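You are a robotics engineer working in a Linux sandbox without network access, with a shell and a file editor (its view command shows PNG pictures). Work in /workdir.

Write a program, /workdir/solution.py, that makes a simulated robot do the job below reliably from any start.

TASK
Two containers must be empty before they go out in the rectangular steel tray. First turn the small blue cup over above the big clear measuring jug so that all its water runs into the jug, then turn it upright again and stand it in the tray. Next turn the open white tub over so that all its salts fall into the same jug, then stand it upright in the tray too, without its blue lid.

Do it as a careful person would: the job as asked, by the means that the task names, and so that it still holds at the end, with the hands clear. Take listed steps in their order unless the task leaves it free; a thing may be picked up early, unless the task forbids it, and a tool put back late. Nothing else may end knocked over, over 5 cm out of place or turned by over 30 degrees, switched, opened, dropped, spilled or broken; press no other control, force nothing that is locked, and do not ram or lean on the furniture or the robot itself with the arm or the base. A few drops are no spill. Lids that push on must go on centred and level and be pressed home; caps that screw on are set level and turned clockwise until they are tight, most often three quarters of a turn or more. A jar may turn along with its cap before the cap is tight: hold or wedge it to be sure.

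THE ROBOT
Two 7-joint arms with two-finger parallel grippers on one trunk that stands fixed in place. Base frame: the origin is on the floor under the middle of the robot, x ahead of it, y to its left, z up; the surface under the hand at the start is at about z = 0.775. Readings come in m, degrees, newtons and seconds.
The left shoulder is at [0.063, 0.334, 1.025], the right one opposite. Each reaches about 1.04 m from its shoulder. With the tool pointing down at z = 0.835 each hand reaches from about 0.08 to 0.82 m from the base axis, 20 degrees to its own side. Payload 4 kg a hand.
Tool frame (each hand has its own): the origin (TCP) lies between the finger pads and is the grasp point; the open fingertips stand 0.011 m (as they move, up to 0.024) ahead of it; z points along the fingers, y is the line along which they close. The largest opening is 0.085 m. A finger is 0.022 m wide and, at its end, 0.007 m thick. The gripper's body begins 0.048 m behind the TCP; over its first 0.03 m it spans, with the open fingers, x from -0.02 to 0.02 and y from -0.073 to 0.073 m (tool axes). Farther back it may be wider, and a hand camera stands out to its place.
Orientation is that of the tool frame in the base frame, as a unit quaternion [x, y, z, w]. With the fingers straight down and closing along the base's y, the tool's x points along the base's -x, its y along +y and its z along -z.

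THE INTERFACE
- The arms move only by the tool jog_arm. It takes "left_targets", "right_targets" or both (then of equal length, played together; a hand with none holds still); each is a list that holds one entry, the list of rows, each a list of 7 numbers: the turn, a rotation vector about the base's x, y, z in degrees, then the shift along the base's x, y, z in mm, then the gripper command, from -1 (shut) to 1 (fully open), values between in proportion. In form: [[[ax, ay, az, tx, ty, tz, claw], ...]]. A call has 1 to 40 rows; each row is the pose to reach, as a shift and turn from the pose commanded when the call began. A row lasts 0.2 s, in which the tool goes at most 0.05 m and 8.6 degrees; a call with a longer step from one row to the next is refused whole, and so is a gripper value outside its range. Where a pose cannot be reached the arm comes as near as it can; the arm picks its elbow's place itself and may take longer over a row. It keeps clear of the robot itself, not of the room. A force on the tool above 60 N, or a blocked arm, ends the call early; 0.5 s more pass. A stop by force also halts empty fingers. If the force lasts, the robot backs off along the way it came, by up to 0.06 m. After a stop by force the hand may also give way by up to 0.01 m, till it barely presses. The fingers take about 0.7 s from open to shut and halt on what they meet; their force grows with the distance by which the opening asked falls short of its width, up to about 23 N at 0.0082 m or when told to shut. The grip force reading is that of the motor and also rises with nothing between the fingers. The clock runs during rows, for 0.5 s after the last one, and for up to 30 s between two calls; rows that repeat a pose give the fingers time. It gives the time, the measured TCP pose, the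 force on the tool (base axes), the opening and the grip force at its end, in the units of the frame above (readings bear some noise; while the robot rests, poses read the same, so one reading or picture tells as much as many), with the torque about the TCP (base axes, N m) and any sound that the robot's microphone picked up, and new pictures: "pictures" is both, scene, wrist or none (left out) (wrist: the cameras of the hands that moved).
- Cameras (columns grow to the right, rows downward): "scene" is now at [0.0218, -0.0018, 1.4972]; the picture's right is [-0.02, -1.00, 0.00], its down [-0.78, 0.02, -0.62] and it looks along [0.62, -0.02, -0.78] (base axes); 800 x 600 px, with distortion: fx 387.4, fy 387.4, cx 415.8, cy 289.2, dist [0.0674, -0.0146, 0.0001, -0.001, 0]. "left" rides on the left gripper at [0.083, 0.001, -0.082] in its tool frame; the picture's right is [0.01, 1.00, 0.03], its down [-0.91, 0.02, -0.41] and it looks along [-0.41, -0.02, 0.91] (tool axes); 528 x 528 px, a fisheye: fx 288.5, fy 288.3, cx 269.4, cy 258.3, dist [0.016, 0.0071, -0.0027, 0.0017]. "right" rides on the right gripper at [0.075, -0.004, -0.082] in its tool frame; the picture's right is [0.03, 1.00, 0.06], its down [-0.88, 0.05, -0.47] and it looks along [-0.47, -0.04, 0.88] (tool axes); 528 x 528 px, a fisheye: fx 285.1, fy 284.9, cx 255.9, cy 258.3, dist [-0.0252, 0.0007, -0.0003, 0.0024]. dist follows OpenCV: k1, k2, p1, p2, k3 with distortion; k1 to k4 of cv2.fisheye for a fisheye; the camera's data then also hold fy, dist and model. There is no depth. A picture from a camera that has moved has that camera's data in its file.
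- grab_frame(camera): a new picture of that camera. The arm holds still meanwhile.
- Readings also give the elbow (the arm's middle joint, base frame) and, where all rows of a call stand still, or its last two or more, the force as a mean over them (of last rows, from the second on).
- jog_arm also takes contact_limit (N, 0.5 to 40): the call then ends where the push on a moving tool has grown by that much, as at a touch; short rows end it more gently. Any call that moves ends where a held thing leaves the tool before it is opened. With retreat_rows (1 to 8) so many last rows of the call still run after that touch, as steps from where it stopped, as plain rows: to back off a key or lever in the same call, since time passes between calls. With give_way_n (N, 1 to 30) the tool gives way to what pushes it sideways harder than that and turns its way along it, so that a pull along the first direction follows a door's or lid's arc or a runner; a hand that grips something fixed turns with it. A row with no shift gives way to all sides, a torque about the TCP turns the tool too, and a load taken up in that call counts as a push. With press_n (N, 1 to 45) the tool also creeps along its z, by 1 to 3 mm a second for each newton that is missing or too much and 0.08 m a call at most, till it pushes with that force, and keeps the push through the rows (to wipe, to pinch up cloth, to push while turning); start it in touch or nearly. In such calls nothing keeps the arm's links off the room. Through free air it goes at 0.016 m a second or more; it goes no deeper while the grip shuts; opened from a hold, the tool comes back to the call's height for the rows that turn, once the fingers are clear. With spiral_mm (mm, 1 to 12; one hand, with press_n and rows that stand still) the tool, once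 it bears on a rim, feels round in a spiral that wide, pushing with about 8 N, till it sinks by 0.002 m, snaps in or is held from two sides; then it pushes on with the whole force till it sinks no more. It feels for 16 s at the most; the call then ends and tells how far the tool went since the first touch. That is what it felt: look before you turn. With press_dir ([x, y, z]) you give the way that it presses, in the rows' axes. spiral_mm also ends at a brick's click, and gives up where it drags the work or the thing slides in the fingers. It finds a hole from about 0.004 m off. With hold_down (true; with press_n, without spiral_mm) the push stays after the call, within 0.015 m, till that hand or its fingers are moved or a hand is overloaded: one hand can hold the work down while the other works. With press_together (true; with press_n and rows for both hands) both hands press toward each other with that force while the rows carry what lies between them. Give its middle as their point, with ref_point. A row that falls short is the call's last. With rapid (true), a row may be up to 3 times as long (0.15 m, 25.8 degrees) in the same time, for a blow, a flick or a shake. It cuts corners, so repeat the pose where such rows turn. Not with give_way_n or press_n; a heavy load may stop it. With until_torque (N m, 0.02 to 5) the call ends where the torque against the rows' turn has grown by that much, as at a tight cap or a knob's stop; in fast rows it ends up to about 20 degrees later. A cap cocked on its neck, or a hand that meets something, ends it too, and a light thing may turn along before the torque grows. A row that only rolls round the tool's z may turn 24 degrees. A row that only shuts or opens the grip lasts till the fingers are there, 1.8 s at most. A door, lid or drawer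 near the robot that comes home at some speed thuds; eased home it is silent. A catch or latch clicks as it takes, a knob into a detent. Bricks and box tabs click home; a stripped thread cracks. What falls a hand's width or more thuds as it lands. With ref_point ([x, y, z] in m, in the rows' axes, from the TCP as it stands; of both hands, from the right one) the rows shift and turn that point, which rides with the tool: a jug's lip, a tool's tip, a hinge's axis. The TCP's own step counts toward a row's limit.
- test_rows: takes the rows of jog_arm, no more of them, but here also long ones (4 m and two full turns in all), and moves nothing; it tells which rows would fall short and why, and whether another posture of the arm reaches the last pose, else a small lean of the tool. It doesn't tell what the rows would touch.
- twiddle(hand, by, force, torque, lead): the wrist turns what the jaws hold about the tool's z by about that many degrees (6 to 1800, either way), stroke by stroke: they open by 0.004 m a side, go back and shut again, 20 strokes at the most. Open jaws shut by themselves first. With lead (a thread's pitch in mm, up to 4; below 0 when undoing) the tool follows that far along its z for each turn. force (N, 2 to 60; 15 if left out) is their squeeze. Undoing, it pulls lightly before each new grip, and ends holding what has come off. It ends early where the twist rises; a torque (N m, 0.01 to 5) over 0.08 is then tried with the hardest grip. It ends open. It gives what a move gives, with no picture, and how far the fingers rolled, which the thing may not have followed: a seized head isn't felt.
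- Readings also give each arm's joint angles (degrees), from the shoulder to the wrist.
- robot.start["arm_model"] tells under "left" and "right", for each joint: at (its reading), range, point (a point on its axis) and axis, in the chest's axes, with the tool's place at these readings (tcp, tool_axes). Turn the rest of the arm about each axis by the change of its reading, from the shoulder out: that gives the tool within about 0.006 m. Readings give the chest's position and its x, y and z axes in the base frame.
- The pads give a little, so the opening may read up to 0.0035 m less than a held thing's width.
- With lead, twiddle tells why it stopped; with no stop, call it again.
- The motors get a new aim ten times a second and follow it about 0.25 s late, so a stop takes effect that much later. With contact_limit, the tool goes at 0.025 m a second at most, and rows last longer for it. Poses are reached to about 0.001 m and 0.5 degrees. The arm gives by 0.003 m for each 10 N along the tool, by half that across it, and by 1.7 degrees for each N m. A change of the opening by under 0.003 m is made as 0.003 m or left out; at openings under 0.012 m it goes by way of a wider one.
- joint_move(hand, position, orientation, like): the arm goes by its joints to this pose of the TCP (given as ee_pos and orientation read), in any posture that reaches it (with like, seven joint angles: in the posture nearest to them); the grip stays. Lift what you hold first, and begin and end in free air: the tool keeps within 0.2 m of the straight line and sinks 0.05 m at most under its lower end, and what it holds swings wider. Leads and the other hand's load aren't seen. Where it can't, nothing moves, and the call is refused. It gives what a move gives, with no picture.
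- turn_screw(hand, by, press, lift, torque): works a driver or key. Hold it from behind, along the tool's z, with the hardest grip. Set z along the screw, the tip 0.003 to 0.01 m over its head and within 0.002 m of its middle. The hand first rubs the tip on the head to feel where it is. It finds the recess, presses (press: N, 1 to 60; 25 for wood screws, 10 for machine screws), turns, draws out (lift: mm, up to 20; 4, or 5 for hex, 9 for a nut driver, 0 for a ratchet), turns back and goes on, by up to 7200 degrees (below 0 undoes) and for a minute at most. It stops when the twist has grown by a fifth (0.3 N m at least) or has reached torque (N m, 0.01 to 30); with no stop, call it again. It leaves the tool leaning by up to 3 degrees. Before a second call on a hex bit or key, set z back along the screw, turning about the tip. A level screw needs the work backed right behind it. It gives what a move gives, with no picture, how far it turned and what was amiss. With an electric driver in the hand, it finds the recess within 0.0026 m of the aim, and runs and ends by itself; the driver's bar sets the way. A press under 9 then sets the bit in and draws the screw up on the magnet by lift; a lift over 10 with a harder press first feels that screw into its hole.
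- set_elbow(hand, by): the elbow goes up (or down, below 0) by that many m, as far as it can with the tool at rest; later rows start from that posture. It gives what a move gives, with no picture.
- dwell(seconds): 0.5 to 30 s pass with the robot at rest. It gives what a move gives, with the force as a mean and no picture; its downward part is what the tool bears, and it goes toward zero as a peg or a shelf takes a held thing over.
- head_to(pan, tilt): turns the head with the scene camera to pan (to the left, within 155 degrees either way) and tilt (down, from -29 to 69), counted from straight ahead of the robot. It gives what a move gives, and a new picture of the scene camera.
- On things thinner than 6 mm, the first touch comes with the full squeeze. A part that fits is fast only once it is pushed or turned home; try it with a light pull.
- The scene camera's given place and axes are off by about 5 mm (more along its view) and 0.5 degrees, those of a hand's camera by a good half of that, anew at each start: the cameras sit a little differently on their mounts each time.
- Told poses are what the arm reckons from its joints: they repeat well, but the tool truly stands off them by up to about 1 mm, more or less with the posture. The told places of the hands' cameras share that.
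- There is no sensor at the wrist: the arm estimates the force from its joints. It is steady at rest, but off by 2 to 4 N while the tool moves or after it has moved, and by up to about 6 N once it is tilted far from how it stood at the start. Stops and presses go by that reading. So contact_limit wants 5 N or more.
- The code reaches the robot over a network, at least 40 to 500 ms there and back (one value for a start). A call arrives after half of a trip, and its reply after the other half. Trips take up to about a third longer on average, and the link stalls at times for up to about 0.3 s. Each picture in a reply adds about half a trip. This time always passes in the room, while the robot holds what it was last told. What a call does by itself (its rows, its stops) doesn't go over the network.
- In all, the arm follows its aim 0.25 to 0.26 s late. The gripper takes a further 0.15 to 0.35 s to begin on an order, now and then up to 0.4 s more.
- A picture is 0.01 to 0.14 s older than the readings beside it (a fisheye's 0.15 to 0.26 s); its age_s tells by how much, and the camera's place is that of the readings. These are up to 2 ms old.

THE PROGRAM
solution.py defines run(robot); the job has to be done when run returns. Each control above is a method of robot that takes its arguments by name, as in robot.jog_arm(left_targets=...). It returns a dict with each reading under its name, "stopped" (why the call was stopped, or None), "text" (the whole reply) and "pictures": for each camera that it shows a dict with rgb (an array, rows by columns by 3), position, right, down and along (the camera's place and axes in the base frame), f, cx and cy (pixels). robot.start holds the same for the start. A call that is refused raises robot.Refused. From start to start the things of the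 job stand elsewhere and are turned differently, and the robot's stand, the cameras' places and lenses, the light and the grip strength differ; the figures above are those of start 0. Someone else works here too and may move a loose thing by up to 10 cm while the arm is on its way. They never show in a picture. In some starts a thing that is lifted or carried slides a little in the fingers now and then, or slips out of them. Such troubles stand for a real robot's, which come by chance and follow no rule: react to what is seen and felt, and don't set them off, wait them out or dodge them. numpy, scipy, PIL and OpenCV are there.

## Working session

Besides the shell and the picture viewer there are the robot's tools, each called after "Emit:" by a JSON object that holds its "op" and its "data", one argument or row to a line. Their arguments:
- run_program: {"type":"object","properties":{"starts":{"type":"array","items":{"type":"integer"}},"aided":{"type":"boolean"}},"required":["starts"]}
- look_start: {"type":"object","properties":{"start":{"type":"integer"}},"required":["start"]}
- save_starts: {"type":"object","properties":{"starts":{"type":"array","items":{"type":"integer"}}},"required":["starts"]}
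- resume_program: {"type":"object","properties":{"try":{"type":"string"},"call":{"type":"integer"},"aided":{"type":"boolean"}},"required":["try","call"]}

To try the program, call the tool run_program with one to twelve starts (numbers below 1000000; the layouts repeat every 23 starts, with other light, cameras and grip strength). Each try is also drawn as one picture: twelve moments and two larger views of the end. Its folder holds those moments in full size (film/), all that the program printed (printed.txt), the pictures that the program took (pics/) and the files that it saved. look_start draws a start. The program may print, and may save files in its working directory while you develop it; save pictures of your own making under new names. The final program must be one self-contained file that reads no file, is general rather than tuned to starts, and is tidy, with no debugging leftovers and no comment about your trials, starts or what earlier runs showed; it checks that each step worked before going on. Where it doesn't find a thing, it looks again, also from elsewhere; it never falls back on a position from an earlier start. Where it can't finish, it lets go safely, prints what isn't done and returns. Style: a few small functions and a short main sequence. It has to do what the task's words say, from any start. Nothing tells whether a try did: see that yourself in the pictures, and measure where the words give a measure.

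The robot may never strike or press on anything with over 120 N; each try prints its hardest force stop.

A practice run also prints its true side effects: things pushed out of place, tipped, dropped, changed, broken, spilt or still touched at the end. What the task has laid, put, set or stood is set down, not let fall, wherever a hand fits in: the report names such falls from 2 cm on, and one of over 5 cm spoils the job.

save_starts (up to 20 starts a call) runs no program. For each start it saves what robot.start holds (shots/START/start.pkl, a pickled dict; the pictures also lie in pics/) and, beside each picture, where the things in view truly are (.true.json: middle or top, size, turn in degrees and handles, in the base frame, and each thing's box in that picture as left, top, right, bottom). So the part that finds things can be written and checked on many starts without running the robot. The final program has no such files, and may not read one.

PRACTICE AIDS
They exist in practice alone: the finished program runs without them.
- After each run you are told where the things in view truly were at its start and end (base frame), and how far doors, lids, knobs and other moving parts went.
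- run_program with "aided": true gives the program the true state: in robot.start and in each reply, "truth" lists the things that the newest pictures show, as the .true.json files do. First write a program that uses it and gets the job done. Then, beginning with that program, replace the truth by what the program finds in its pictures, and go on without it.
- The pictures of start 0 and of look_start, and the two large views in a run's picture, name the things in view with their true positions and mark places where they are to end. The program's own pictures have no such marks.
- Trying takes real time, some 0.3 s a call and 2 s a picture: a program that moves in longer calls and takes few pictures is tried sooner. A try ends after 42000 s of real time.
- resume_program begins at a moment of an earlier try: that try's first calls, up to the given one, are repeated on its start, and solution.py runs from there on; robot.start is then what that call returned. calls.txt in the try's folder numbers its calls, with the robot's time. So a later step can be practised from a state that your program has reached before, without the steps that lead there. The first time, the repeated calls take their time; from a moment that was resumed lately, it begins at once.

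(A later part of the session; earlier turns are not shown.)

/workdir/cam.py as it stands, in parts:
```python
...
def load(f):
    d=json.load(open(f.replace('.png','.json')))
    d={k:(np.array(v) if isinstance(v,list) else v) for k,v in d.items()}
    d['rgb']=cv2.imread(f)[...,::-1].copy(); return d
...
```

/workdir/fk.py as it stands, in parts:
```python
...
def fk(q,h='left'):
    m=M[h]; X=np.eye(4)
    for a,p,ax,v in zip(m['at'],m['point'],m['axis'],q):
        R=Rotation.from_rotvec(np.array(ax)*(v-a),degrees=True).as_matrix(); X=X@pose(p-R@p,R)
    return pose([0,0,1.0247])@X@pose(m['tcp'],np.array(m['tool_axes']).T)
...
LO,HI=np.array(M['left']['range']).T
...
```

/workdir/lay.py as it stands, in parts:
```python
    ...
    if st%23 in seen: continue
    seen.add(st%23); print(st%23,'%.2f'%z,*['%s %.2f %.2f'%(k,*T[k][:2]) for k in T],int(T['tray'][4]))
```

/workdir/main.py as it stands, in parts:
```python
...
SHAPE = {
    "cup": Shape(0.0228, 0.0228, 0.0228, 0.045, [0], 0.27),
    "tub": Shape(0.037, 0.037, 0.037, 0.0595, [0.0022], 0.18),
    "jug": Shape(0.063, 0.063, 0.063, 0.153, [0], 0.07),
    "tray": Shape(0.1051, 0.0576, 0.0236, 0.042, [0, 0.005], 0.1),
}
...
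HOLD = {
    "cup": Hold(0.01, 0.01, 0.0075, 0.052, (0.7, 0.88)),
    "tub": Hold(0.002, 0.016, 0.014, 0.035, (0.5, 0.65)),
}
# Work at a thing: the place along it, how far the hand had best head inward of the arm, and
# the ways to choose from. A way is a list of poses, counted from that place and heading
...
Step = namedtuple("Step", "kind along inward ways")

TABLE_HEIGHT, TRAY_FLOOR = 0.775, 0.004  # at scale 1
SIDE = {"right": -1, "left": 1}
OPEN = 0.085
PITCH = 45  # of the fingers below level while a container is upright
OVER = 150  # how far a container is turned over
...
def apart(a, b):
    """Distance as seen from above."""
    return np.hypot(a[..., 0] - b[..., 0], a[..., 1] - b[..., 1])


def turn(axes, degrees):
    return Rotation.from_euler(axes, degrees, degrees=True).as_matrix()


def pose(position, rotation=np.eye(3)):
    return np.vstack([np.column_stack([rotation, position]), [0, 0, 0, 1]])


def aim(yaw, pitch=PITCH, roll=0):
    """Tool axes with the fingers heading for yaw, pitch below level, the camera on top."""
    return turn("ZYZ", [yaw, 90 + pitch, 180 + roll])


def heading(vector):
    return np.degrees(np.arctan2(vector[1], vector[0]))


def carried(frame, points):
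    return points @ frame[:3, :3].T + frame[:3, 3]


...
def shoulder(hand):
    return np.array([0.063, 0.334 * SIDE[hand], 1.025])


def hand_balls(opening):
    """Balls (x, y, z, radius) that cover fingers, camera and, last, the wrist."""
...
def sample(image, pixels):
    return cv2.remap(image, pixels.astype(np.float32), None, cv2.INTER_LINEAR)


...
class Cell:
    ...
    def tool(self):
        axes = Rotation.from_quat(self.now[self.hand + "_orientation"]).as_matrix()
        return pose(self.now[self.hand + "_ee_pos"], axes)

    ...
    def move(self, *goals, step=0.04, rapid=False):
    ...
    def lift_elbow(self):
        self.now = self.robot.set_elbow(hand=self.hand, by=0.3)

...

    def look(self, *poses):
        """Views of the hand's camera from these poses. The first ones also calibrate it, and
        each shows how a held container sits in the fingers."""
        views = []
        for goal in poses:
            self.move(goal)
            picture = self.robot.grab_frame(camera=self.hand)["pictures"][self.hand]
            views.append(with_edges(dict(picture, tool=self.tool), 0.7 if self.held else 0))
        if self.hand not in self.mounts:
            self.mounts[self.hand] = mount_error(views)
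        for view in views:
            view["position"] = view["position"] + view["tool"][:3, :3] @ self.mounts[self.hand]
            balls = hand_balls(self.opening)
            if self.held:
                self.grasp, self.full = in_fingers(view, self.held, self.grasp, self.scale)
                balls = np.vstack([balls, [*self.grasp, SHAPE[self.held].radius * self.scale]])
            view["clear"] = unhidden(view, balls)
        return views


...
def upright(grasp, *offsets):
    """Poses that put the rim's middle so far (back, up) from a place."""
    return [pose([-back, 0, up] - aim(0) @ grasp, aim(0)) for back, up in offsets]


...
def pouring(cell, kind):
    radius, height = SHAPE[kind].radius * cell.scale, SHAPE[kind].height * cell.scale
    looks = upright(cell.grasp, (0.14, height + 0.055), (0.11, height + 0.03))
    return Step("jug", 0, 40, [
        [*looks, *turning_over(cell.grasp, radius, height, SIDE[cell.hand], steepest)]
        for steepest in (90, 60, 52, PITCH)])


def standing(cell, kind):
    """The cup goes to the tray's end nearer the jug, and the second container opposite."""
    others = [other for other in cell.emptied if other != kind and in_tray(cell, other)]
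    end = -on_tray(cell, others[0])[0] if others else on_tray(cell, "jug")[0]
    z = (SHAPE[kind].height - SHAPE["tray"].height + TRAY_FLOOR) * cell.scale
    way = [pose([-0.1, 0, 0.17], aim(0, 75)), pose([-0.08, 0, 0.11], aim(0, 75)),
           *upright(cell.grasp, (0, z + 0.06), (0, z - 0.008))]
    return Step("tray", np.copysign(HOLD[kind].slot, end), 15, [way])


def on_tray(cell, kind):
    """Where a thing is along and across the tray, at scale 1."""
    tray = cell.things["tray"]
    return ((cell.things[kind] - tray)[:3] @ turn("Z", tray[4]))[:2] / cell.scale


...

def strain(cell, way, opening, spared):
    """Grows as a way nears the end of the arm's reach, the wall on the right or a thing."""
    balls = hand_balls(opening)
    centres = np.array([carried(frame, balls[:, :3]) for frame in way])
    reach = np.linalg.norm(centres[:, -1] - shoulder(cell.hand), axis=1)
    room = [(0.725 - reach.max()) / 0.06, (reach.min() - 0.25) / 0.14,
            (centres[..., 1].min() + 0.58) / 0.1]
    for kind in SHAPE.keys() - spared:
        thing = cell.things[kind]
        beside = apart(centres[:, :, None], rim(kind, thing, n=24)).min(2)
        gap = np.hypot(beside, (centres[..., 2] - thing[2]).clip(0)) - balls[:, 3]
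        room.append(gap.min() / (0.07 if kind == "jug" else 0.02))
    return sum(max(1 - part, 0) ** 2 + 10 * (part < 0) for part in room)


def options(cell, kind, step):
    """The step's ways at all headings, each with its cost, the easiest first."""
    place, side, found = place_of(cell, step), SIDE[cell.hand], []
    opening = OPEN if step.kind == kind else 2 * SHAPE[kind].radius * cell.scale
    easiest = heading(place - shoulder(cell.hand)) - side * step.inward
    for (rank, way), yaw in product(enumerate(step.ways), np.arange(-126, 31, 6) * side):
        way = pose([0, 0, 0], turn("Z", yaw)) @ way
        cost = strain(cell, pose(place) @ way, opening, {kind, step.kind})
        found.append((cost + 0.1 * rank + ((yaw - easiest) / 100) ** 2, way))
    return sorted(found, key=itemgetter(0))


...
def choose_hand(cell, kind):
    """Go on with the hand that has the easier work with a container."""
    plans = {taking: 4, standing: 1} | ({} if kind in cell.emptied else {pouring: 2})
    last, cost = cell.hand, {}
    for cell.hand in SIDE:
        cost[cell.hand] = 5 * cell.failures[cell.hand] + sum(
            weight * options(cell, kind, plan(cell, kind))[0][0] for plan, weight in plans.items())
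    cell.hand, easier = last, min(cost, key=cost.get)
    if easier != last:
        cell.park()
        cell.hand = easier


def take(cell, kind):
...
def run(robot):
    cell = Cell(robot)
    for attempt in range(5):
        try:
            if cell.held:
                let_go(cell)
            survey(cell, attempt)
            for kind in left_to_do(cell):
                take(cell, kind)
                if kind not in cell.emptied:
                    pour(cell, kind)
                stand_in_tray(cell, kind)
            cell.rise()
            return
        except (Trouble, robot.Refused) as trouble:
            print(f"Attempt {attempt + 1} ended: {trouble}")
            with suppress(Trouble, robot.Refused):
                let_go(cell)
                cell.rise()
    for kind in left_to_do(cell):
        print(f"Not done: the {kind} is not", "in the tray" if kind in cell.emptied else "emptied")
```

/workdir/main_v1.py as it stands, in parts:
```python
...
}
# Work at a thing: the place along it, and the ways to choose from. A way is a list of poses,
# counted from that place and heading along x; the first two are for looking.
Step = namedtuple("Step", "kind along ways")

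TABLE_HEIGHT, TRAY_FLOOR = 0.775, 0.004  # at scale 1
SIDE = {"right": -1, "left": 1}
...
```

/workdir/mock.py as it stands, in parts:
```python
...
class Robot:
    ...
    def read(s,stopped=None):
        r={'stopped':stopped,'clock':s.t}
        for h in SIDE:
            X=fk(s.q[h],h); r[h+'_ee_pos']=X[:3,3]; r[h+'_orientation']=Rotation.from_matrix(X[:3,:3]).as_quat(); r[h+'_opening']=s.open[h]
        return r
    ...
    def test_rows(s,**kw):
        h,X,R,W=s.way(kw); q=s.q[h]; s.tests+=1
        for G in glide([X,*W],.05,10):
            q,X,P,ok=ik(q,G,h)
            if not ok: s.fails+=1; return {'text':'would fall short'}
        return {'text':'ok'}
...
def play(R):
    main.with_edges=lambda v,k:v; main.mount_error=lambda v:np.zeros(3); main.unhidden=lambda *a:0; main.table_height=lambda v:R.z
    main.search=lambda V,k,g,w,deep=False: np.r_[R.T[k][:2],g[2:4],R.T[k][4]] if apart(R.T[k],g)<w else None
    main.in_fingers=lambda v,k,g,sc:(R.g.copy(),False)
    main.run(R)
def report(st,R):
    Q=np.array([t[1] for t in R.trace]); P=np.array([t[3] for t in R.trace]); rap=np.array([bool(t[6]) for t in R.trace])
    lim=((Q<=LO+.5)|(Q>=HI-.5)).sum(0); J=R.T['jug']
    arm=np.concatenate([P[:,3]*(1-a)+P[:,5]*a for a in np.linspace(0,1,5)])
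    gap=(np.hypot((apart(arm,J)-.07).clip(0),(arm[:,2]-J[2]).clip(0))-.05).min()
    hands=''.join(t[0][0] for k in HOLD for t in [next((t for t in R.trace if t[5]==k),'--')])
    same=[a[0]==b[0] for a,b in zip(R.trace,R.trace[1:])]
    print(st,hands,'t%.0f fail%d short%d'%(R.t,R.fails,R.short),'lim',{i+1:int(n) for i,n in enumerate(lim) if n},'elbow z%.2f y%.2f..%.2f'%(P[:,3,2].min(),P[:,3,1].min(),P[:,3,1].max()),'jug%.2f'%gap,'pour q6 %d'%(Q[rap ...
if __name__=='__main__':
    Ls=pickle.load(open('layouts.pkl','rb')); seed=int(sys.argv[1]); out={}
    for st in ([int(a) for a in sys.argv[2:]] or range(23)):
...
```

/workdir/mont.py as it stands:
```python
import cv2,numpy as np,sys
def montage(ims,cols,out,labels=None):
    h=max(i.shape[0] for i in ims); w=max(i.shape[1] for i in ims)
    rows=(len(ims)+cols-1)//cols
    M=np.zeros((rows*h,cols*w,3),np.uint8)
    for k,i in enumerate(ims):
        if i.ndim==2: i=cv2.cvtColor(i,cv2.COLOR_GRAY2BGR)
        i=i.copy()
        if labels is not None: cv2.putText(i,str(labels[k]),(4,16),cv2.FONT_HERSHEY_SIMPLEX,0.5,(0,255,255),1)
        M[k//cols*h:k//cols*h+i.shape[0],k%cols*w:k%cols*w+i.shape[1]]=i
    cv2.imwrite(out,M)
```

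```bash
cd /workdir && export OMP_NUM_THREADS=1; sed -i "s/if not ok: s.fails+=1; return {'text':'would fall short'}/if not ok: s.fails+=1; s.v and s.fails<3 and print('x FAIL 99',G[:3,3].round(2),ypr(G),q.round().astype(int)); return {'text':'would fall short'}/" mock.py; for s in 7 12 18 13 17 21 11; do python3 mock.py 0 $s | awk '$3>2' | tail -n +9 | sed 's/  */ /g; s/\[ /[/g; s/\. / /g; s/\.\]/]/g' | awk '$3>9' | grep -m1 -B4 FAIL; echo; done
```

```text
49 left 21 [0.26 -0.28 0.99] [-90 45 -0] [53 29 -14 100 -48 16 69] [0.19 0.17 1.39] None
61 left 16 [0.26 -0.3 0.83] [-90 45 0] [61 46 -5 104 -125 19 148] [0.21 0.07 1.32] None
x FAIL 99 [0.44 0.14 1.05] [-90 45 0] [-14 98 -163 106 -103 -117 175]

48 left 19 [0.5 -0.16 0.95] [-60 45 -0] [36 32 -9 101 -64 9 79] [0.24 0.2 1.38] None
61 left 16 [0.51 -0.18 0.79] [-60 45 0] [50 51 12 103 -134 26 142] [0.27 0.08 1.29] None
x FAIL 99 [0.53 0.2 1.01] [-72 45 -0] [-8 108 -175 106 -82 -117 175]

48 left 18 [0.27 -0.1 0.97] [-24 45 -0] [-46 -34 -109 118 6 18 -57] [-0.12 0.17 1.37] None
61 left 16 [0.29 -0.11 0.81] [-24 45 -0] [-91 -42 -169 125 111 32 -166] [0.05 0.05 1.34] None
x FAIL 99 [0.36 -0.03 1.03] [-52 45 -0] [-131 0 -175 128 -44 9 49]

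111 left 20 [0.37 0.28 0.78] [-90 45 -0] [-27 47 3 126 -56 51 172] [0.33 0.47 1.31] cup
121 left 19 [0.26 -0.22 0.95] [-84 45 0] [33 30 -40 115 -53 -4 77] [0.24 0.22 1.39] None
134 left 16 [0.26 -0.24 0.79] [-84 45 0] [75 48 17 118 40 -38 -28] [0.15 0.03 1.3 ] None
140 left 15 [0.48 -0.12 0.99] [-96 45 -0] [31 33 5 88 122 -55 -78] [0.26 0.21 1.38] tub
x FAIL 99 [0.41 -0.26 0.97] [-96 72 -71] [83 67 95 58 91 -101 -175]

49 left 22 [0.3 -0.29 0.89] [-84 45 0] [39 44 -34 101 -64 -4 93] [0.29 0.15 1.33] None
62 left 16 [0.31 -0.31 0.73] [-84 45 0] [71 59 14 99 46 -32 -35] [0.18 -0.01 1.24] None
69 left 20 [0.44 0.12 0.93] [-96 45 -0] [6 29 10 113 123 -64 -42] [0.26 0.31 1.39] cup
x FAIL 99 [0.39 -0.05 0.9 ] [-96 65 -118] [85 62 93 108 97 -97 -175]

49 left 22 [0.42 -0.28 0.86] [-72 45 0] [34 50 -32 95 -64 -7 92] [0.33 0.16 1.3 ] None
62 left 16 [0.43 -0.29 0.7 ] [-72 45 0] [63 65 15 91 46 -29 -41] [0.24 -0.01 1.2 ] None
69 left 19 [0.51 0.13 0.89] [-72 45 -0] [0 32 2 117 105 -46 -44] [0.28 0.34 1.38] cup
x FAIL 99 [0.52 -0.03 0.87] [-72 71 -90] [74 67 88 92 95 -88 -175]

113 right 20 [0.62 0.26 0.74] [54 45 0] [37 67 -13 72 -9 -2 26] [0.37 -0.1 1.19] cup
121 right 12 [0.62 -0.12 0.91] [36 45 0] [-15 37 -38 115 -22 -8 50] [0.3 -0.4 1.36] None
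134 right 16 [0.63 -0.11 0.75] [36 45 -0] [22 55 14 114 37 -40 -23] [0.38 -0.2 1.27] None
140 right 12 [0.77 -0.13 0.94] [30 45 -0] [13 40 7 87 117 -21 -106] [0.33 -0.27 1.35] tub
x FAIL 99 [0.88 -0.02 0.92] [30 45 52] [43 69 73 55 79 -54 -175]
```

```bash
cd /workdir && cat > mb.py <<'E'
import sys,io,contextlib
from mock import *
Ls=pickle.load(open('layouts.pkl','rb'))
def make(seed,st,v=False):
    T,z,sc=Ls[st]; rng=np.random.default_rng(seed*100+st); R=Robot(T,z,z/.775,rng,verbose=v)
    for k in R.T: R.T[k][2]=z+SHAPE[k].height*R.s
    if seed:
        k=rng.choice(list(T))
        while 1:
            a=rng.uniform(0,360); R.T[k][:2]=T[k][:2]+.09*np.array([cosdg(a),sindg(a)])
            if R.T[k][0]>min(T[k][0],.24) and all(apart(R.T[k],T[o])>SHAPE[k].length+SHAPE[o].length+.02 for o in T if o!=k): break
    return R
def batch(seeds,name=''):
    bad={k:[] for k in('undone','retry','low','wall','sing','lim','short','jug')}; ts=[]
    for seed in seeds:
        for st in range(23):
            R=make(seed,st); o=io.StringIO()
            with contextlib.redirect_stdout(o): play(R)
            o=o.getvalue(); Q=np.array([t[1] for t in R.trace]); P=np.array([t[3] for t in R.trace]); rap=np.array([bool(t[6]) for t in R.trace]); n='%d/%d'%(seed,st); ts.append(R.t)
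            lim=((Q<=LO+.5)|(Q>=HI-.5)).sum(0); J=R.T['jug']; arm=np.concatenate([P[:,3]*(1-a)+P[:,5]*a for a in np.linspace(0,1,5)])
            gap=(np.hypot((apart(arm,J)-.07).clip(0),(arm[:,2]-J[2]).clip(0))-.05).min()
            for k,c in dict(undone='Not done' in o,retry='Attempt' in o,low=P[:,3,2].min()<1.03,wall=P[:,3,1].min()<-.6,sing=rap.any() and Q[rap,5].min()<12,lim=lim.sum()>30,short=R.short>4,jug=gap<.04).items():
                if c: bad[k].append(n)
    print(name,'t%.0f'%np.median(ts),'; '.join('%s %d: %s'%(k,len(v),' '.join(v[:7])) for k,v in bad.items() if v),flush=True)
def variant(*reps):
    s=open('main.py').read()
    for a,b in reps:
        assert a in s,a; s=s.replace(a,b)
    exec(s,main.__dict__)
if __name__=='__main__': batch(range(int(sys.argv[1]),int(sys.argv[2])))
E
cat > v1.py <<'E'
from mb import *
IN=lambda t,s:[('Step(kind, 0, 15','Step(kind, 0, %d'%t),('end), 15,','end), %d,'%s)]
ONLY=lambda ks:[('            cell.lift_elbow()','            step.kind in %r and cell.lift_elbow()'%(ks,))]
PARK=[('    if easier != last:','    if 1:')]
V={'a':IN(40,15),'b':IN(40,15)+ONLY(['jug']),'c':IN(40,15)+ONLY(['jug'])+PARK,'d':IN(15,15)+ONLY(['jug']),'e':IN(15,15)+ONLY(['jug'])+PARK,'f':IN(40,15)+PARK}
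for k in sys.argv[1]: variant(*V[k]); batch(range(3),k)
E
export OMP_NUM_THREADS=1 OPENBLAS_NUM_THREADS=1; python3 v1.py abc > a.txt & python3 v1.py def > b.txt; wait; cat a.txt b.txt
```

```text
a t193 retry 2: 0/18 2/18; lim 2: 0/18 2/18
b t185 retry 2: 0/18 2/18; low 3: 0/14 1/14 2/14; sing 3: 0/14 1/14 2/14; lim 4: 0/9 0/18 1/9 2/18; short 3: 0/14 1/14 2/14
c t192 retry 2: 0/18 2/18; lim 5: 0/9 0/18 1/9 2/9 2/18; short 2: 0/11 1/11
d t184 retry 3: 0/18 1/1 2/18; low 10: 0/14 0/15 0/19 1/10 1/14 1/15 2/7; wall 1: 0/18; sing 10: 0/14 0/15 0/19 1/9 1/10 1/14 1/15; lim 7: 0/9 0/18 0/19 2/9 2/12 2/18 2/19; short 3: 0/14 1/14 2/14
e t193 retry 7: 0/13 0/18 1/1 1/13 1/17 2/13 2/18; low 10: 0/8 0/13 0/19 1/10 1/13 1/17 1/19; wall 4: 0/13 0/18 1/13 2/13; sing 10: 0/8 0/13 0/19 1/10 1/13 1/17 1/19; lim 7: 0/18 0/19 1/17 1/19 2/9 2/18 2/19; short 2: 0/11 1/11
f t200 retry 2: 0/18 2/18; lim 2: 0/18 2/18; short 2: 0/11 1/11
```

```bash
cd /workdir && python3 - <<'E'
s=open('main.py').read()
def rep(a,b):
    global s
    assert s.count(a)==1,(a,s.count(a)); s=s.replace(a,b)
rep('Step(kind, 0, 15','Step(kind, 0, 40')
rep('''    def look(self, *poses):''','''    def unpark(self):
        """Bring a parked hand forward first, so that the shoulder doesn't flip later."""
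        if self.tool[2, 3] > 1.25:
            side = SIDE[self.hand]
            self.move(pose([0.56, 0.1 * side, 1.1], aim(-50 * side, 55)))

    def look(self, *poses):''')
rep('''        cell.hand = easier
''','''        cell.hand = easier
    cell.unpark()
''')
open('main.py','w').write(s)
E
export OMP_NUM_THREADS=1 OPENBLAS_NUM_THREADS=1; python3 mb.py 0 7 > a.txt & python3 mb.py 7 14 > b.txt; wait; cat a.txt b.txt
```

```text
 t197 undone 3: 3/15 4/2 4/11; retry 5: 3/15 4/2 4/11 4/21 5/21; low 1: 4/14; wall 2: 4/14 5/16; sing 1: 4/14; lim 1: 4/14; short 1: 4/21
 t195 undone 3: 9/2 12/6 12/14; retry 3: 9/2 12/6 12/14; low 1: 12/6; wall 2: 7/13 12/6; sing 1: 12/6; lim 1: 12/6; short 2: 12/6 12/11
```

```bash
cd /workdir && cat > m1.py <<'E'
from mb import *
_o=main.options
def op(cell,kind,step):
    r=_o(cell,kind,step)
    if 'o' in sys.argv[1]: print('x opt 99',cell.hand,kind,step.kind,[('%.1f'%c,int(round(heading(w[0][:3,2])))) for c,w in r[:3]])
    return r
main.options=op
for a in sys.argv[2:]:
    R=make(*map(int,a.split('/')),'v' in sys.argv[1]); print(a,'x 99 z%.2f'%R.z,*['%s %.2f %.2f'%(k,*R.T[k][:2]) for k in R.T]); play(R); report(a,R)
E
export OMP_NUM_THREADS=1; python3 m1.py - 3/15 4/2 4/11 4/21 5/21 9/2 12/6 12/14 4/14 5/16 7/13 | grep -v 'Attempt [345]\|Not done'
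```

```text
3/15 x 99 z0.77 jug 0.56 0.01 cup 0.47 -0.35 tub 0.80 -0.28 tray 0.62 0.38
Attempt 1 ended: the right hand can't get at the tray
Attempt 2 ended: the right hand can't get at the tray
3/15 lr t514 fail0 short0 lim {} elbow z1.20 y-0.43..0.64 jug0.08 pour q6 41
4/2 x 99 z0.77 jug 0.76 0.07 cup 0.64 -0.06 tub 0.64 -0.46 tray 0.60 0.43
Attempt 1 ended: the right hand can't get at the tray
Attempt 2 ended: the right hand can't get at the tray
4/2 lr t516 fail0 short1 lim {} elbow z1.23 y-0.44..0.58 jug0.19 pour q6 29
4/11 x 99 z0.71 jug 0.96 -0.12 cup 0.73 -0.35 tub 0.63 -0.11 tray 0.60 0.31
Attempt 1 ended: the right hand can't get at the jug
Attempt 2 ended: the right hand can't get at the jug
4/11 r- t413 fail0 short0 lim {} elbow z1.24 y-0.45..0.43 jug0.44 pour q6 0
4/21 x 99 z0.68 jug 0.58 0.08 cup 0.43 -0.30 tub 0.55 -0.16 tray 0.58 0.32
Attempt 1 ended: the left hand can't get at the jug
4/21 ll t352 fail20 short5 lim {4: 4} elbow z1.10 y-0.41..0.68 jug0.09 pour q6 32
5/21 x 99 z0.68 jug 0.55 0.08 cup 0.43 -0.30 tub 0.55 -0.16 tray 0.58 0.32
Attempt 1 ended: the left hand can't get at the jug
5/21 ll t354 fail20 short4 lim {4: 4} elbow z1.10 y-0.41..0.68 jug0.08 pour q6 32
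9/2 x 99 z0.77 jug 0.76 0.07 cup 0.64 -0.06 tub 0.66 -0.44 tray 0.60 0.43
Attempt 1 ended: the right hand can't get at the tray
Attempt 2 ended: the right hand can't get at the tray
9/2 lr t516 fail0 short0 lim {} elbow z1.23 y-0.58..0.58 jug0.19 pour q6 28
12/6 x 99 z0.71 jug 0.92 -0.03 cup 0.75 -0.14 tub 0.59 -0.35 tray 0.68 0.36
Attempt 1 ended: the right hand can't get at the tray
Attempt 2 ended: the left hand can't get at the jug
12/6 rl t476 fail0 short44 lim {5: 6, 7: 62} elbow z0.96 y-0.61..0.55 jug0.19 pour q6 -42
12/14 x 99 z0.69 jug 0.68 -0.07 cup 0.72 -0.37 tub 0.59 -0.29 tray 0.77 0.30
Attempt 1 ended: the right hand can't get at the tray
Attempt 2 ended: the right hand can't get at the tray
12/14 r- t442 fail0 short0 lim {} elbow z1.18 y-0.43..0.43 jug0.19 pour q6 41
4/14 x 99 z0.69 jug 0.68 -0.07 cup 0.68 -0.29 tub 0.59 -0.29 tray 0.68 0.27
4/14 rl t202 fail3 short3 lim {5: 28, 7: 18} elbow z0.91 y-0.63..0.60 jug0.10 pour q6 -57
5/16 x 99 z0.71 jug 0.46 -0.19 cup 0.44 -0.35 tub 0.27 -0.40 tray 0.43 0.21
5/16 rl t209 fail1 short0 lim {6: 8, 7: 19} elbow z1.12 y-0.68..0.52 jug0.08 pour q6 37
7/13 x 99 z0.75 jug 0.46 -0.27 cup 0.41 -0.36 tub 0.26 -0.24 tray 0.41 0.29
7/13 rl t203 fail0 short0 lim {7: 11} elbow z1.22 y-0.61..0.52 jug0.18 pour q6 38
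```

```bash
cd /workdir && python3 - <<'E'
s=open('main.py').read()
def rep(a,b):
    global s
    assert s.count(a)==1,(a,s.count(a)); s=s.replace(a,b)
a=s[s.index('    way = [pose([-0.1, 0, 0.17]'):s.index('def on_tray')]
rep(a,'''    down = upright(cell.grasp, (0, z + 0.06), (0, z - 0.008))
    return Step("tray", np.copysign(HOLD[kind].slot, end), 15, [
        [pose([-back, 0, 0.17], aim(0, pitch)), pose([-0.8 * back, 0, 0.11], aim(0, pitch)), *down]
        for back, pitch in ((0.1, 75), (0.15, PITCH))])


''')
open('main.py','w').write(s)
E
export OMP_NUM_THREADS=1; for c in 4/21 4/14 5/16; do python3 m1.py v $c | awk '$3>2' | tail -n +10 | sed 's/  */ /g; s/\[ /[/g; s/\. / /g; s/\.\]/]/g' | awk '$3>9' | head -12; echo; done
```

```text
46 left 10 [0.56 0.1 1.1 ] [-50 55 -0] [40 14 34 93 -38 53 59] [0.14 0.27 1.43] None
50 left 15 [0.44 -0.27 0.86] [-102 45 -0] [45 52 4 77 -66 46 106] [0.3 0.1 1.28] None
63 left 16 [0.44 -0.29 0.7 ] [-102 45 -0] [42 70 -4 72 -73 35 121] [0.36 0.07 1.17] None
71 left 21 [0.52 0.21 0.89] [-66 45 -0] [-2 32 14 118 -75 54 140] [0.28 0.34 1.38] cup
85 left 25 [0.58 0.08 0.95] [-66 -17 -167] [0 69 5 110 -113 111 11] [0.45 0.33 1.17] cup
93 left 26 [0.55 0.1 0.86] [-66 50 -4] [3 36 -4 112 -74 33 120] [0.31 0.32 1.37] cup
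112 left 20 [0.55 0.29 0.71] [-48 45 0] [-56 80 -55 119 -37 -14 127] [0.28 0.68 1.1 ] cup
126 right 10 [0.56 -0.1 1.1 ] [50 55 0] [40 14 34 93 -38 53 59] [0.14 -0.27 1.43] None
141 right 16 [0.55 -0.16 0.71] [66 45 -0] [-5 59 0 114 -102 43 170] [0.42 -0.37 1.24] None
147 right 10 [0.55 -0.06 0.9 ] [78 45 0] [6 37 0 104 -68 46 124] [0.31 -0.31 1.36] tub
161 right 25 [0.58 0.06 0.95] [78 -17 167] [15 71 3 95 -120 103 -1] [0.44 -0.23 1.16] tub
169 right 26 [0.55 0.04 0.87] [78 50 4] [21 41 0 97 -65 36 105] [0.32 -0.24 1.34] tub

50 right 10 [0.56 -0.1 1.1 ] [50 55 0] [40 14 34 93 -38 53 59] [0.14 -0.27 1.43] None
53 right 11 [0.65 -0.29 0.88] [-0 45 -0] [36 39 42 120 -137 25 121] [0.28 -0.18 1.35] None
66 right 16 [0.67 -0.29 0.72] [0 45 0] [17 59 15 115 -175 37 160] [0.41 -0.23 1.24] None
x FAIL 99 [0.62 -0.22 0.93] [57 45 0] [-50 93 -109 103 -93 -66 175]
x FAIL 99 [0.6 -0.2 0.93] [60 45 -0] [-49 94 -111 106 -93 -68 175]
73 right 15 [0.59 -0.19 0.91] [54 45 0] [-50 66 -83 112 -106 -30 174] [0.3 -0.63 1.2 ] cup
87 right 25 [0.67 -0.08 0.97] [54 -17 167] [-41 107 -78 103 -95 27 38] [0.36 -0.6 0.91] cup
95 right 26 [0.64 -0.09 0.88] [54 50 4] [-28 63 -72 98 -107 -31 163] [0.38 -0.51 1.22] cup
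101 right 12 [0.61 0.15 0.9 ] [48 75 0] [23 67 -63 46 -121 -74 164] [0.42 -0.19 1.2 ] cup
115 right 20 [0.67 0.22 0.72] [48 45 -0] [36 70 -7 68 -142 3 153] [0.38 -0.1 1.17] cup
129 left 10 [0.56 0.1 1.1 ] [-50 55 -0] [40 14 34 93 -38 53 59] [0.14 0.27 1.43] None
132 left 14 [0.58 -0.27 0.89] [-72 45 0] [45 53 10 71 -66 31 81] [0.3 0.1 1.28] None

50 right 10 [0.56 -0.1 1.1 ] [50 55 0] [40 14 34 93 -38 53 59] [0.14 -0.27 1.43] None
54 right 13 [0.42 -0.38 0.9 ] [48 45 -0] [-12 30 44 134 -73 70 158] [0.27 -0.38 1.39] None
x FAIL 99 [0.43 -0.36 0.79] [48 45 -0] [-63 48 -30 133 -86 23 175]
70 right 16 [0.43 -0.36 0.74] [54 45 -0] [-69 64 -39 128 -74 10 175] [0.19 -0.68 1.21] None
78 right 18 [0.55 -0.31 0.93] [126 45 0] [-26 59 -29 55 -9 100 130] [0.38 -0.49 1.25] cup
92 right 25 [0.47 -0.2 0.99] [126 -17 167] [-24 77 -27 69 -46 117 -33] [0.43 -0.5 1.12] cup
100 right 26 [0.47 -0.23 0.9 ] [126 50 4] [-36 57 -57 85 9 76 106] [0.34 -0.54 1.26] cup
106 right 13 [0.38 0.07 0.91] [66 75 0] [30 29 -26 100 13 40 5] [0.24 -0.23 1.39] cup
120 right 20 [0.42 0.15 0.74] [66 45 -0] [25 60 -29 116 -3 -32 37] [0.39 -0.18 1.24] cup
134 left 10 [0.56 0.1 1.1 ] [-50 55 -0] [40 14 34 93 -38 53 59] [0.14 0.27 1.43] None
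138 left 19 [0.28 -0.38 0.9 ] [-108 45 -0] [61 49 2 75 -60 39 91] [0.22 0.05 1.3 ] None
151 left 16 [0.27 -0.4 0.74] [-108 45 -0] [57 66 -8 72 -70 27 110] [0.27 0.01 1.2 ] None
```

```bash
cd /workdir && python3 - <<'E'
s=open('main.py').read()
def rep(a,b):
    global s
    assert s.count(a)==1,(a,s.count(a)); s=s.replace(a,b)
a=s[s.index('def strain'):s.index('    for kind in SHAPE.keys() - spared')]
rep(a,'''def posture(hand, way):
    """The wrist's distance from the shoulder and its three angles, with the elbow on top."""
    arm = (way[:, :3, 3] - WRIST * way[:, :3, 2] - shoulder(hand)).T
    reach = np.linalg.norm(arm, axis=0)
    bent = (FOREARM ** 2 + reach ** 2 - UPPER_ARM ** 2) / (2 * FOREARM * reach)
    slope = np.degrees(np.arccos(arm[2] / reach) + np.arccos(bent.clip(-1, 1)))
    forearm = turn("ZY", np.column_stack([heading(arm), slope]))
    wrist = Rotation.from_matrix(forearm.transpose(0, 2, 1) @ way[:, :3, :3])
    twist, bend, roll = wrist.as_euler("ZYZ", degrees=True).T
    return reach, (SIDE[hand] * twist - 90) % 360 - 270, bend, (SIDE[hand] * roll - 90) % 360 - 90


def strain(cell, way, opening, spared):
    """Grows as a way nears the end of the arm's reach, the wall on the right or a thing, and
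    as it takes the wrist toward its stops or toward straight, where it may flip."""
    balls = hand_balls(opening)
    centres = np.array([carried(frame, balls[:, :3]) for frame in way])
    reach, twist, bend, roll = posture(cell.hand, way)
    awkward = np.array([(abs(twist + 85).max() - 40) / 70, (35 - bend.min()) / 40,
                        (bend.max() - 105) / 40, (roll.max() - 130) / 60]).clip(0, 1)
    room = [(0.725 - reach.max()) / 0.06, (reach.min() - 0.25) / 0.1,
            (centres[..., 1].min() + 0.58) / 0.1]
''')
rep('''    return sum(max(1 - part, 0) ** 2 + 10 * (part < 0) for part in room)''','''    return awkward @ awkward + sum(max(1 - part, 0) ** 2 + 10 * (part < 0) for part in room)''')
rep('OPEN = 0.085\n','UPPER_ARM, FOREARM, WRIST, OPEN = 0.421, 0.314, 0.31, 0.085\n')
rep('- side * step.inward','- side * 35')
rep('Step(kind, 0, 40,','Step(kind, 0,'); rep('Step("jug", 0, 40,','Step("jug", 0,'); rep('end), 15, [','end), [')
a=s[s.index('# Work at a thing'):s.index('TABLE_HEIGHT, TRAY')]
rep(a,'''# Work at a thing: the place along it, and the ways to choose from. A way is a list of poses,
# counted from that place and heading along x; the first two are for looking.
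Step = namedtuple("Step", "kind along ways")

''')
open('main.py','w').write(s)
E
export OMP_NUM_THREADS=1 OPENBLAS_NUM_THREADS=1; python3 - <<'E'
from fk import *
for h,q in(('left',[-2,32,0,118,-75,54,140]),('right',[15,71,0,95,-120,103,-1]),('right',[-5,59,0,114,-102,43,170])):
    print(np.round(posture(h,fk(q,h)[None]),2).T)
E
python3 mb.py 0 7 > a.txt & python3 mb.py 7 14 > b.txt; wait; cat a.txt b.txt
```

```text
[[  0.39 -75.81  53.57 140.34]]
[[   0.5  -120.49  103.07   -0.57]]
[[   0.41 -103.26   43.06  170.9 ]]
 t196 undone 2: 4/2 4/11; retry 2: 4/2 4/11; wall 3: 4/13 5/16 6/13
 t195 undone 2: 9/2 12/6; retry 2: 9/2 12/6; sing 1: 12/6
```

```bash
cd /workdir && export OMP_NUM_THREADS=1; for c in 4/13 5/16; do python3 m1.py vo $c | awk '$3>2' | tail -n +10 | sed 's/  */ /g; s/\[ /[/g; s/\. / /g; s/\.\]/]/g' | awk '$3>9' | head -14; echo; done;  python3 m1.py o 12/6 | head -22 | cut -c9-
```

```text
x opt 99 right cup cup [('2.5', 48), ('12.3', 54), ('12.3', 60)]
x opt 99 right cup tray [('0.1', 102), ('0.1', 108), ('0.1', 96)]
x opt 99 right cup jug [('1.3', 54), ('1.4', 54), ('1.4', 54)]
x opt 99 left cup cup [('2.9', -24), ('2.9', -18), ('2.9', -30)]
x opt 99 left cup tray [('0.8', -96), ('0.8', -90), ('0.9', -102)]
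x opt 99 left cup jug [('0.2', -102), ('0.2', -96), ('0.2', -108)]
50 right 10 [0.56 -0.1 1.1 ] [50 55 0] [40 14 34 93 -38 53 59] [0.14 -0.27 1.43] None
x opt 99 right cup cup [('2.5', 48), ('12.3', 54), ('12.3', 60)]
54 right 14 [0.35 -0.41 0.94] [48 45 0] [-13 24 60 134 -58 79 160] [0.23 -0.38 1.41] None
67 right 16 [0.37 -0.39 0.78] [48 45 -0] [-82 55 -37 138 -71 15 175] [0.1 -0.67 1.27] None
x opt 99 right cup jug [('1.4', 54), ('1.4', 54), ('1.4', 54)]
87 right 25 [0.45 -0.28 1.04] [54 -17 167] [-50 58 -13 135 -82 95 24] [0.29 -0.61 1.25] cup
95 right 26 [0.43 -0.29 0.95] [54 50 4] [-37 12 -13 130 -56 45 118] [0.12 -0.38 1.44] cup
x opt 99 right cup tray [('0.1', 102), ('0.1', 108), ('0.1', 96)]

x opt 99 right cup cup [('1.6', 60), ('1.6', 54), ('1.7', 48)]
x opt 99 right cup tray [('0.2', 108), ('0.2', 114), ('0.2', 102)]
x opt 99 right cup jug [('0.6', 72), ('0.6', 72), ('0.7', 66)]
x opt 99 left cup cup [('2.9', -24), ('3.0', -30), ('3.0', -18)]
x opt 99 left cup tray [('0.6', -102), ('0.6', -108), ('0.7', -96)]
x opt 99 left cup jug [('0.1', -90), ('0.1', -96), ('0.1', -102)]
50 right 10 [0.56 -0.1 1.1 ] [50 55 0] [40 14 34 93 -38 53 59] [0.14 -0.27 1.43] None
x opt 99 right cup cup [('1.6', 60), ('1.6', 54), ('1.7', 48)]
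54 right 13 [0.42 -0.38 0.9 ] [60 45 0] [-14 33 40 124 -65 75 158] [0.28 -0.39 1.38] None
66 right 16 [0.44 -0.36 0.74] [60 45 -0] [-50 56 -14 125 -74 34 175] [0.28 -0.6 1.26] None
x opt 99 right cup jug [('0.6', 72), ('0.6', 72), ('0.7', 66)]
72 right 10 [0.42 -0.33 0.93] [72 45 0] [-44 25 -10 120 -46 60 139] [0.18 -0.46 1.41] cup
87 right 25 [0.46 -0.2 0.99] [72 -17 167] [-27 64 0 123 -79 106 20] [0.39 -0.51 1.21] cup
95 right 26 [0.44 -0.22 0.9 ] [72 50 4] [-19 24 -6 126 -59 45 131] [0.22 -0.39 1.41] cup

9 z0.71 jug 0.92 -0.03 cup 0.75 -0.14 tub 0.59 -0.35 tray 0.68 0.36
 right cup cup [('0.0', 54), ('0.0', 60), ('0.0', 48)]
 right cup tray [('0.3', 66), ('0.4', 72), ('0.4', 60)]
 right cup jug [('2.9', 30), ('3.3', 24), ('4.0', 18)]
 left cup cup [('0.0', -66), ('0.0', -72), ('0.1', -60)]
 left cup tray [('0.2', -54), ('0.2', -60), ('0.2', -48)]
 left cup jug [('13.5', -42), ('13.5', -36), ('13.7', -48)]
 right cup cup [('0.0', 54), ('0.0', 60), ('0.0', 48)]
 right cup jug [('2.9', 30), ('3.3', 24), ('4.0', 18)]
 right cup tray [('0.3', 66), ('0.4', 72), ('0.4', 60)]
 right tub tub [('0.5', 42), ('0.5', 36), ('0.5', 48)]
 right tub tray [('12.4', 60), ('12.4', 66), ('12.7', 54)]
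 right tub jug [('13.0', 36), ('13.1', 42), ('13.2', 30)]
 left tub tub [('0.1', -78), ('0.1', -84), ('0.1', -72)]
 left tub tray [('0.2', -48), ('0.2', -42), ('0.2', -54)]
 left tub jug [('13.8', -36), ('13.9', -42), ('14.1', -30)]
 left tub tub [('0.1', -78), ('0.1', -84), ('0.1', -72)]
 left tub jug [('13.8', -36), ('13.9', -42), ('14.1', -30)]
1 ended: the left hand can't get at the jug
 right tub tub [('0.5', 42), ('0.5', 36), ('0.5', 48)]
 right tub tray [('12.3', 60), ('12.3', 66), ('12.6', 54)]
 right tub jug [('13.0', 36), ('13.1', 42), ('13.2', 30)]
```

```bash
cd /workdir && sed -i 's|(0.725 - reach.max()) / 0.06|(0.735 - reach.max()) / 0.07|' main.py && export OMP_NUM_THREADS=1 && python3 mock.py 0 | awk '{print $1,$2,$3,$4,$5}' | paste -s && cat > t30.py <<'E'
import pickle,sys
from main import *
from mont import montage
Ls=pickle.load(open('layouts.pkl','rb')); TR=pickle.load(open('trace0.pkl','rb')); ims=[];lab=[]
for st in range(23):
    c=pickle.load(open('shots/%d/start.pkl'%st,'rb'))['pictures']['scene']; T,z,s=Ls[st]; k=.004
    X,Y=np.meshgrid(np.arange(1.2,.1,-k),np.arange(.8,-.7,-k),indexing='ij'); P=np.dstack([X,Y,0*X+z])-c['position']
    pc=P@np.array([c['right'],c['down'],c['along']]).T
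    uv=cv2.projectPoints(pc.reshape(-1,3),np.zeros(3),np.zeros(3),np.array([[c['f'],0,c['cx']],[0,c['fy'],c['cy']],[0,0,1]]),np.array(c['dist']))[0].reshape(*X.shape,2)
    im=sample(np.array(c['rgb']),uv)[...,::-1].astype(float); im=(255*(im/np.percentile(im,99)).clip(0,1)**.7).astype(np.uint8).copy()
    H=np.full(X.shape,9.)
    for h,q,F,J,o,held,r in TR[st][::2]:
        b=hand_balls(o); B=np.vstack([np.c_[carried(F,b[:,:3]),b[:,3]],np.c_[np.linspace(J[3],J[5],6),np.full(6,.05)]])
        for x,y,zz,r in B:
            if zz-r-z<.3: m=(X-x)**2+(Y-y)**2<r*r; H[m]=np.minimum(H[m],zz-r-z)
    for lim,col in((.3,(0,200,0)),(.2,(0,160,255)),(.1,(0,0,255))):
        cv2.drawContours(im,cv2.findContours((H<lim).astype(np.uint8),cv2.RETR_LIST,cv2.CHAIN_APPROX_NONE)[0],-1,col,1)
    ims.append(im); lab.append(st)
montage(ims,5,'v/a.png',lab)
E
python3 t30.py
```

```text
0 ll t196 fail0 short0	1 ll t194 fail0 short0	2 rl t203 fail0 short0	3 rl t203 fail0 short0	4 lr t197 fail0 short0	5 rl t204 fail0 short0	6 ll t195 fail0 short0	7 lr t201 fail0 short0	8 ll t192 fail0 short0	9 ll t193 fail0 short0	10 rr t193 fail0 short0	11 rr t194 fail0 short0	12 rl t200 fail0 short0	13 rl t204 fail0 short0	14 rl t203 fail0 short0	15 ll t194 fail0 short0	16 ll t194 fail0 short0	17 lr t199 fail0 short0	18 rl t203 fail0 short0	19 rl t204 fail0 short0	20 ll t191 fail0 short0	21 lr t198 fail0 short0	22 ll t193 fail0 short0
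```

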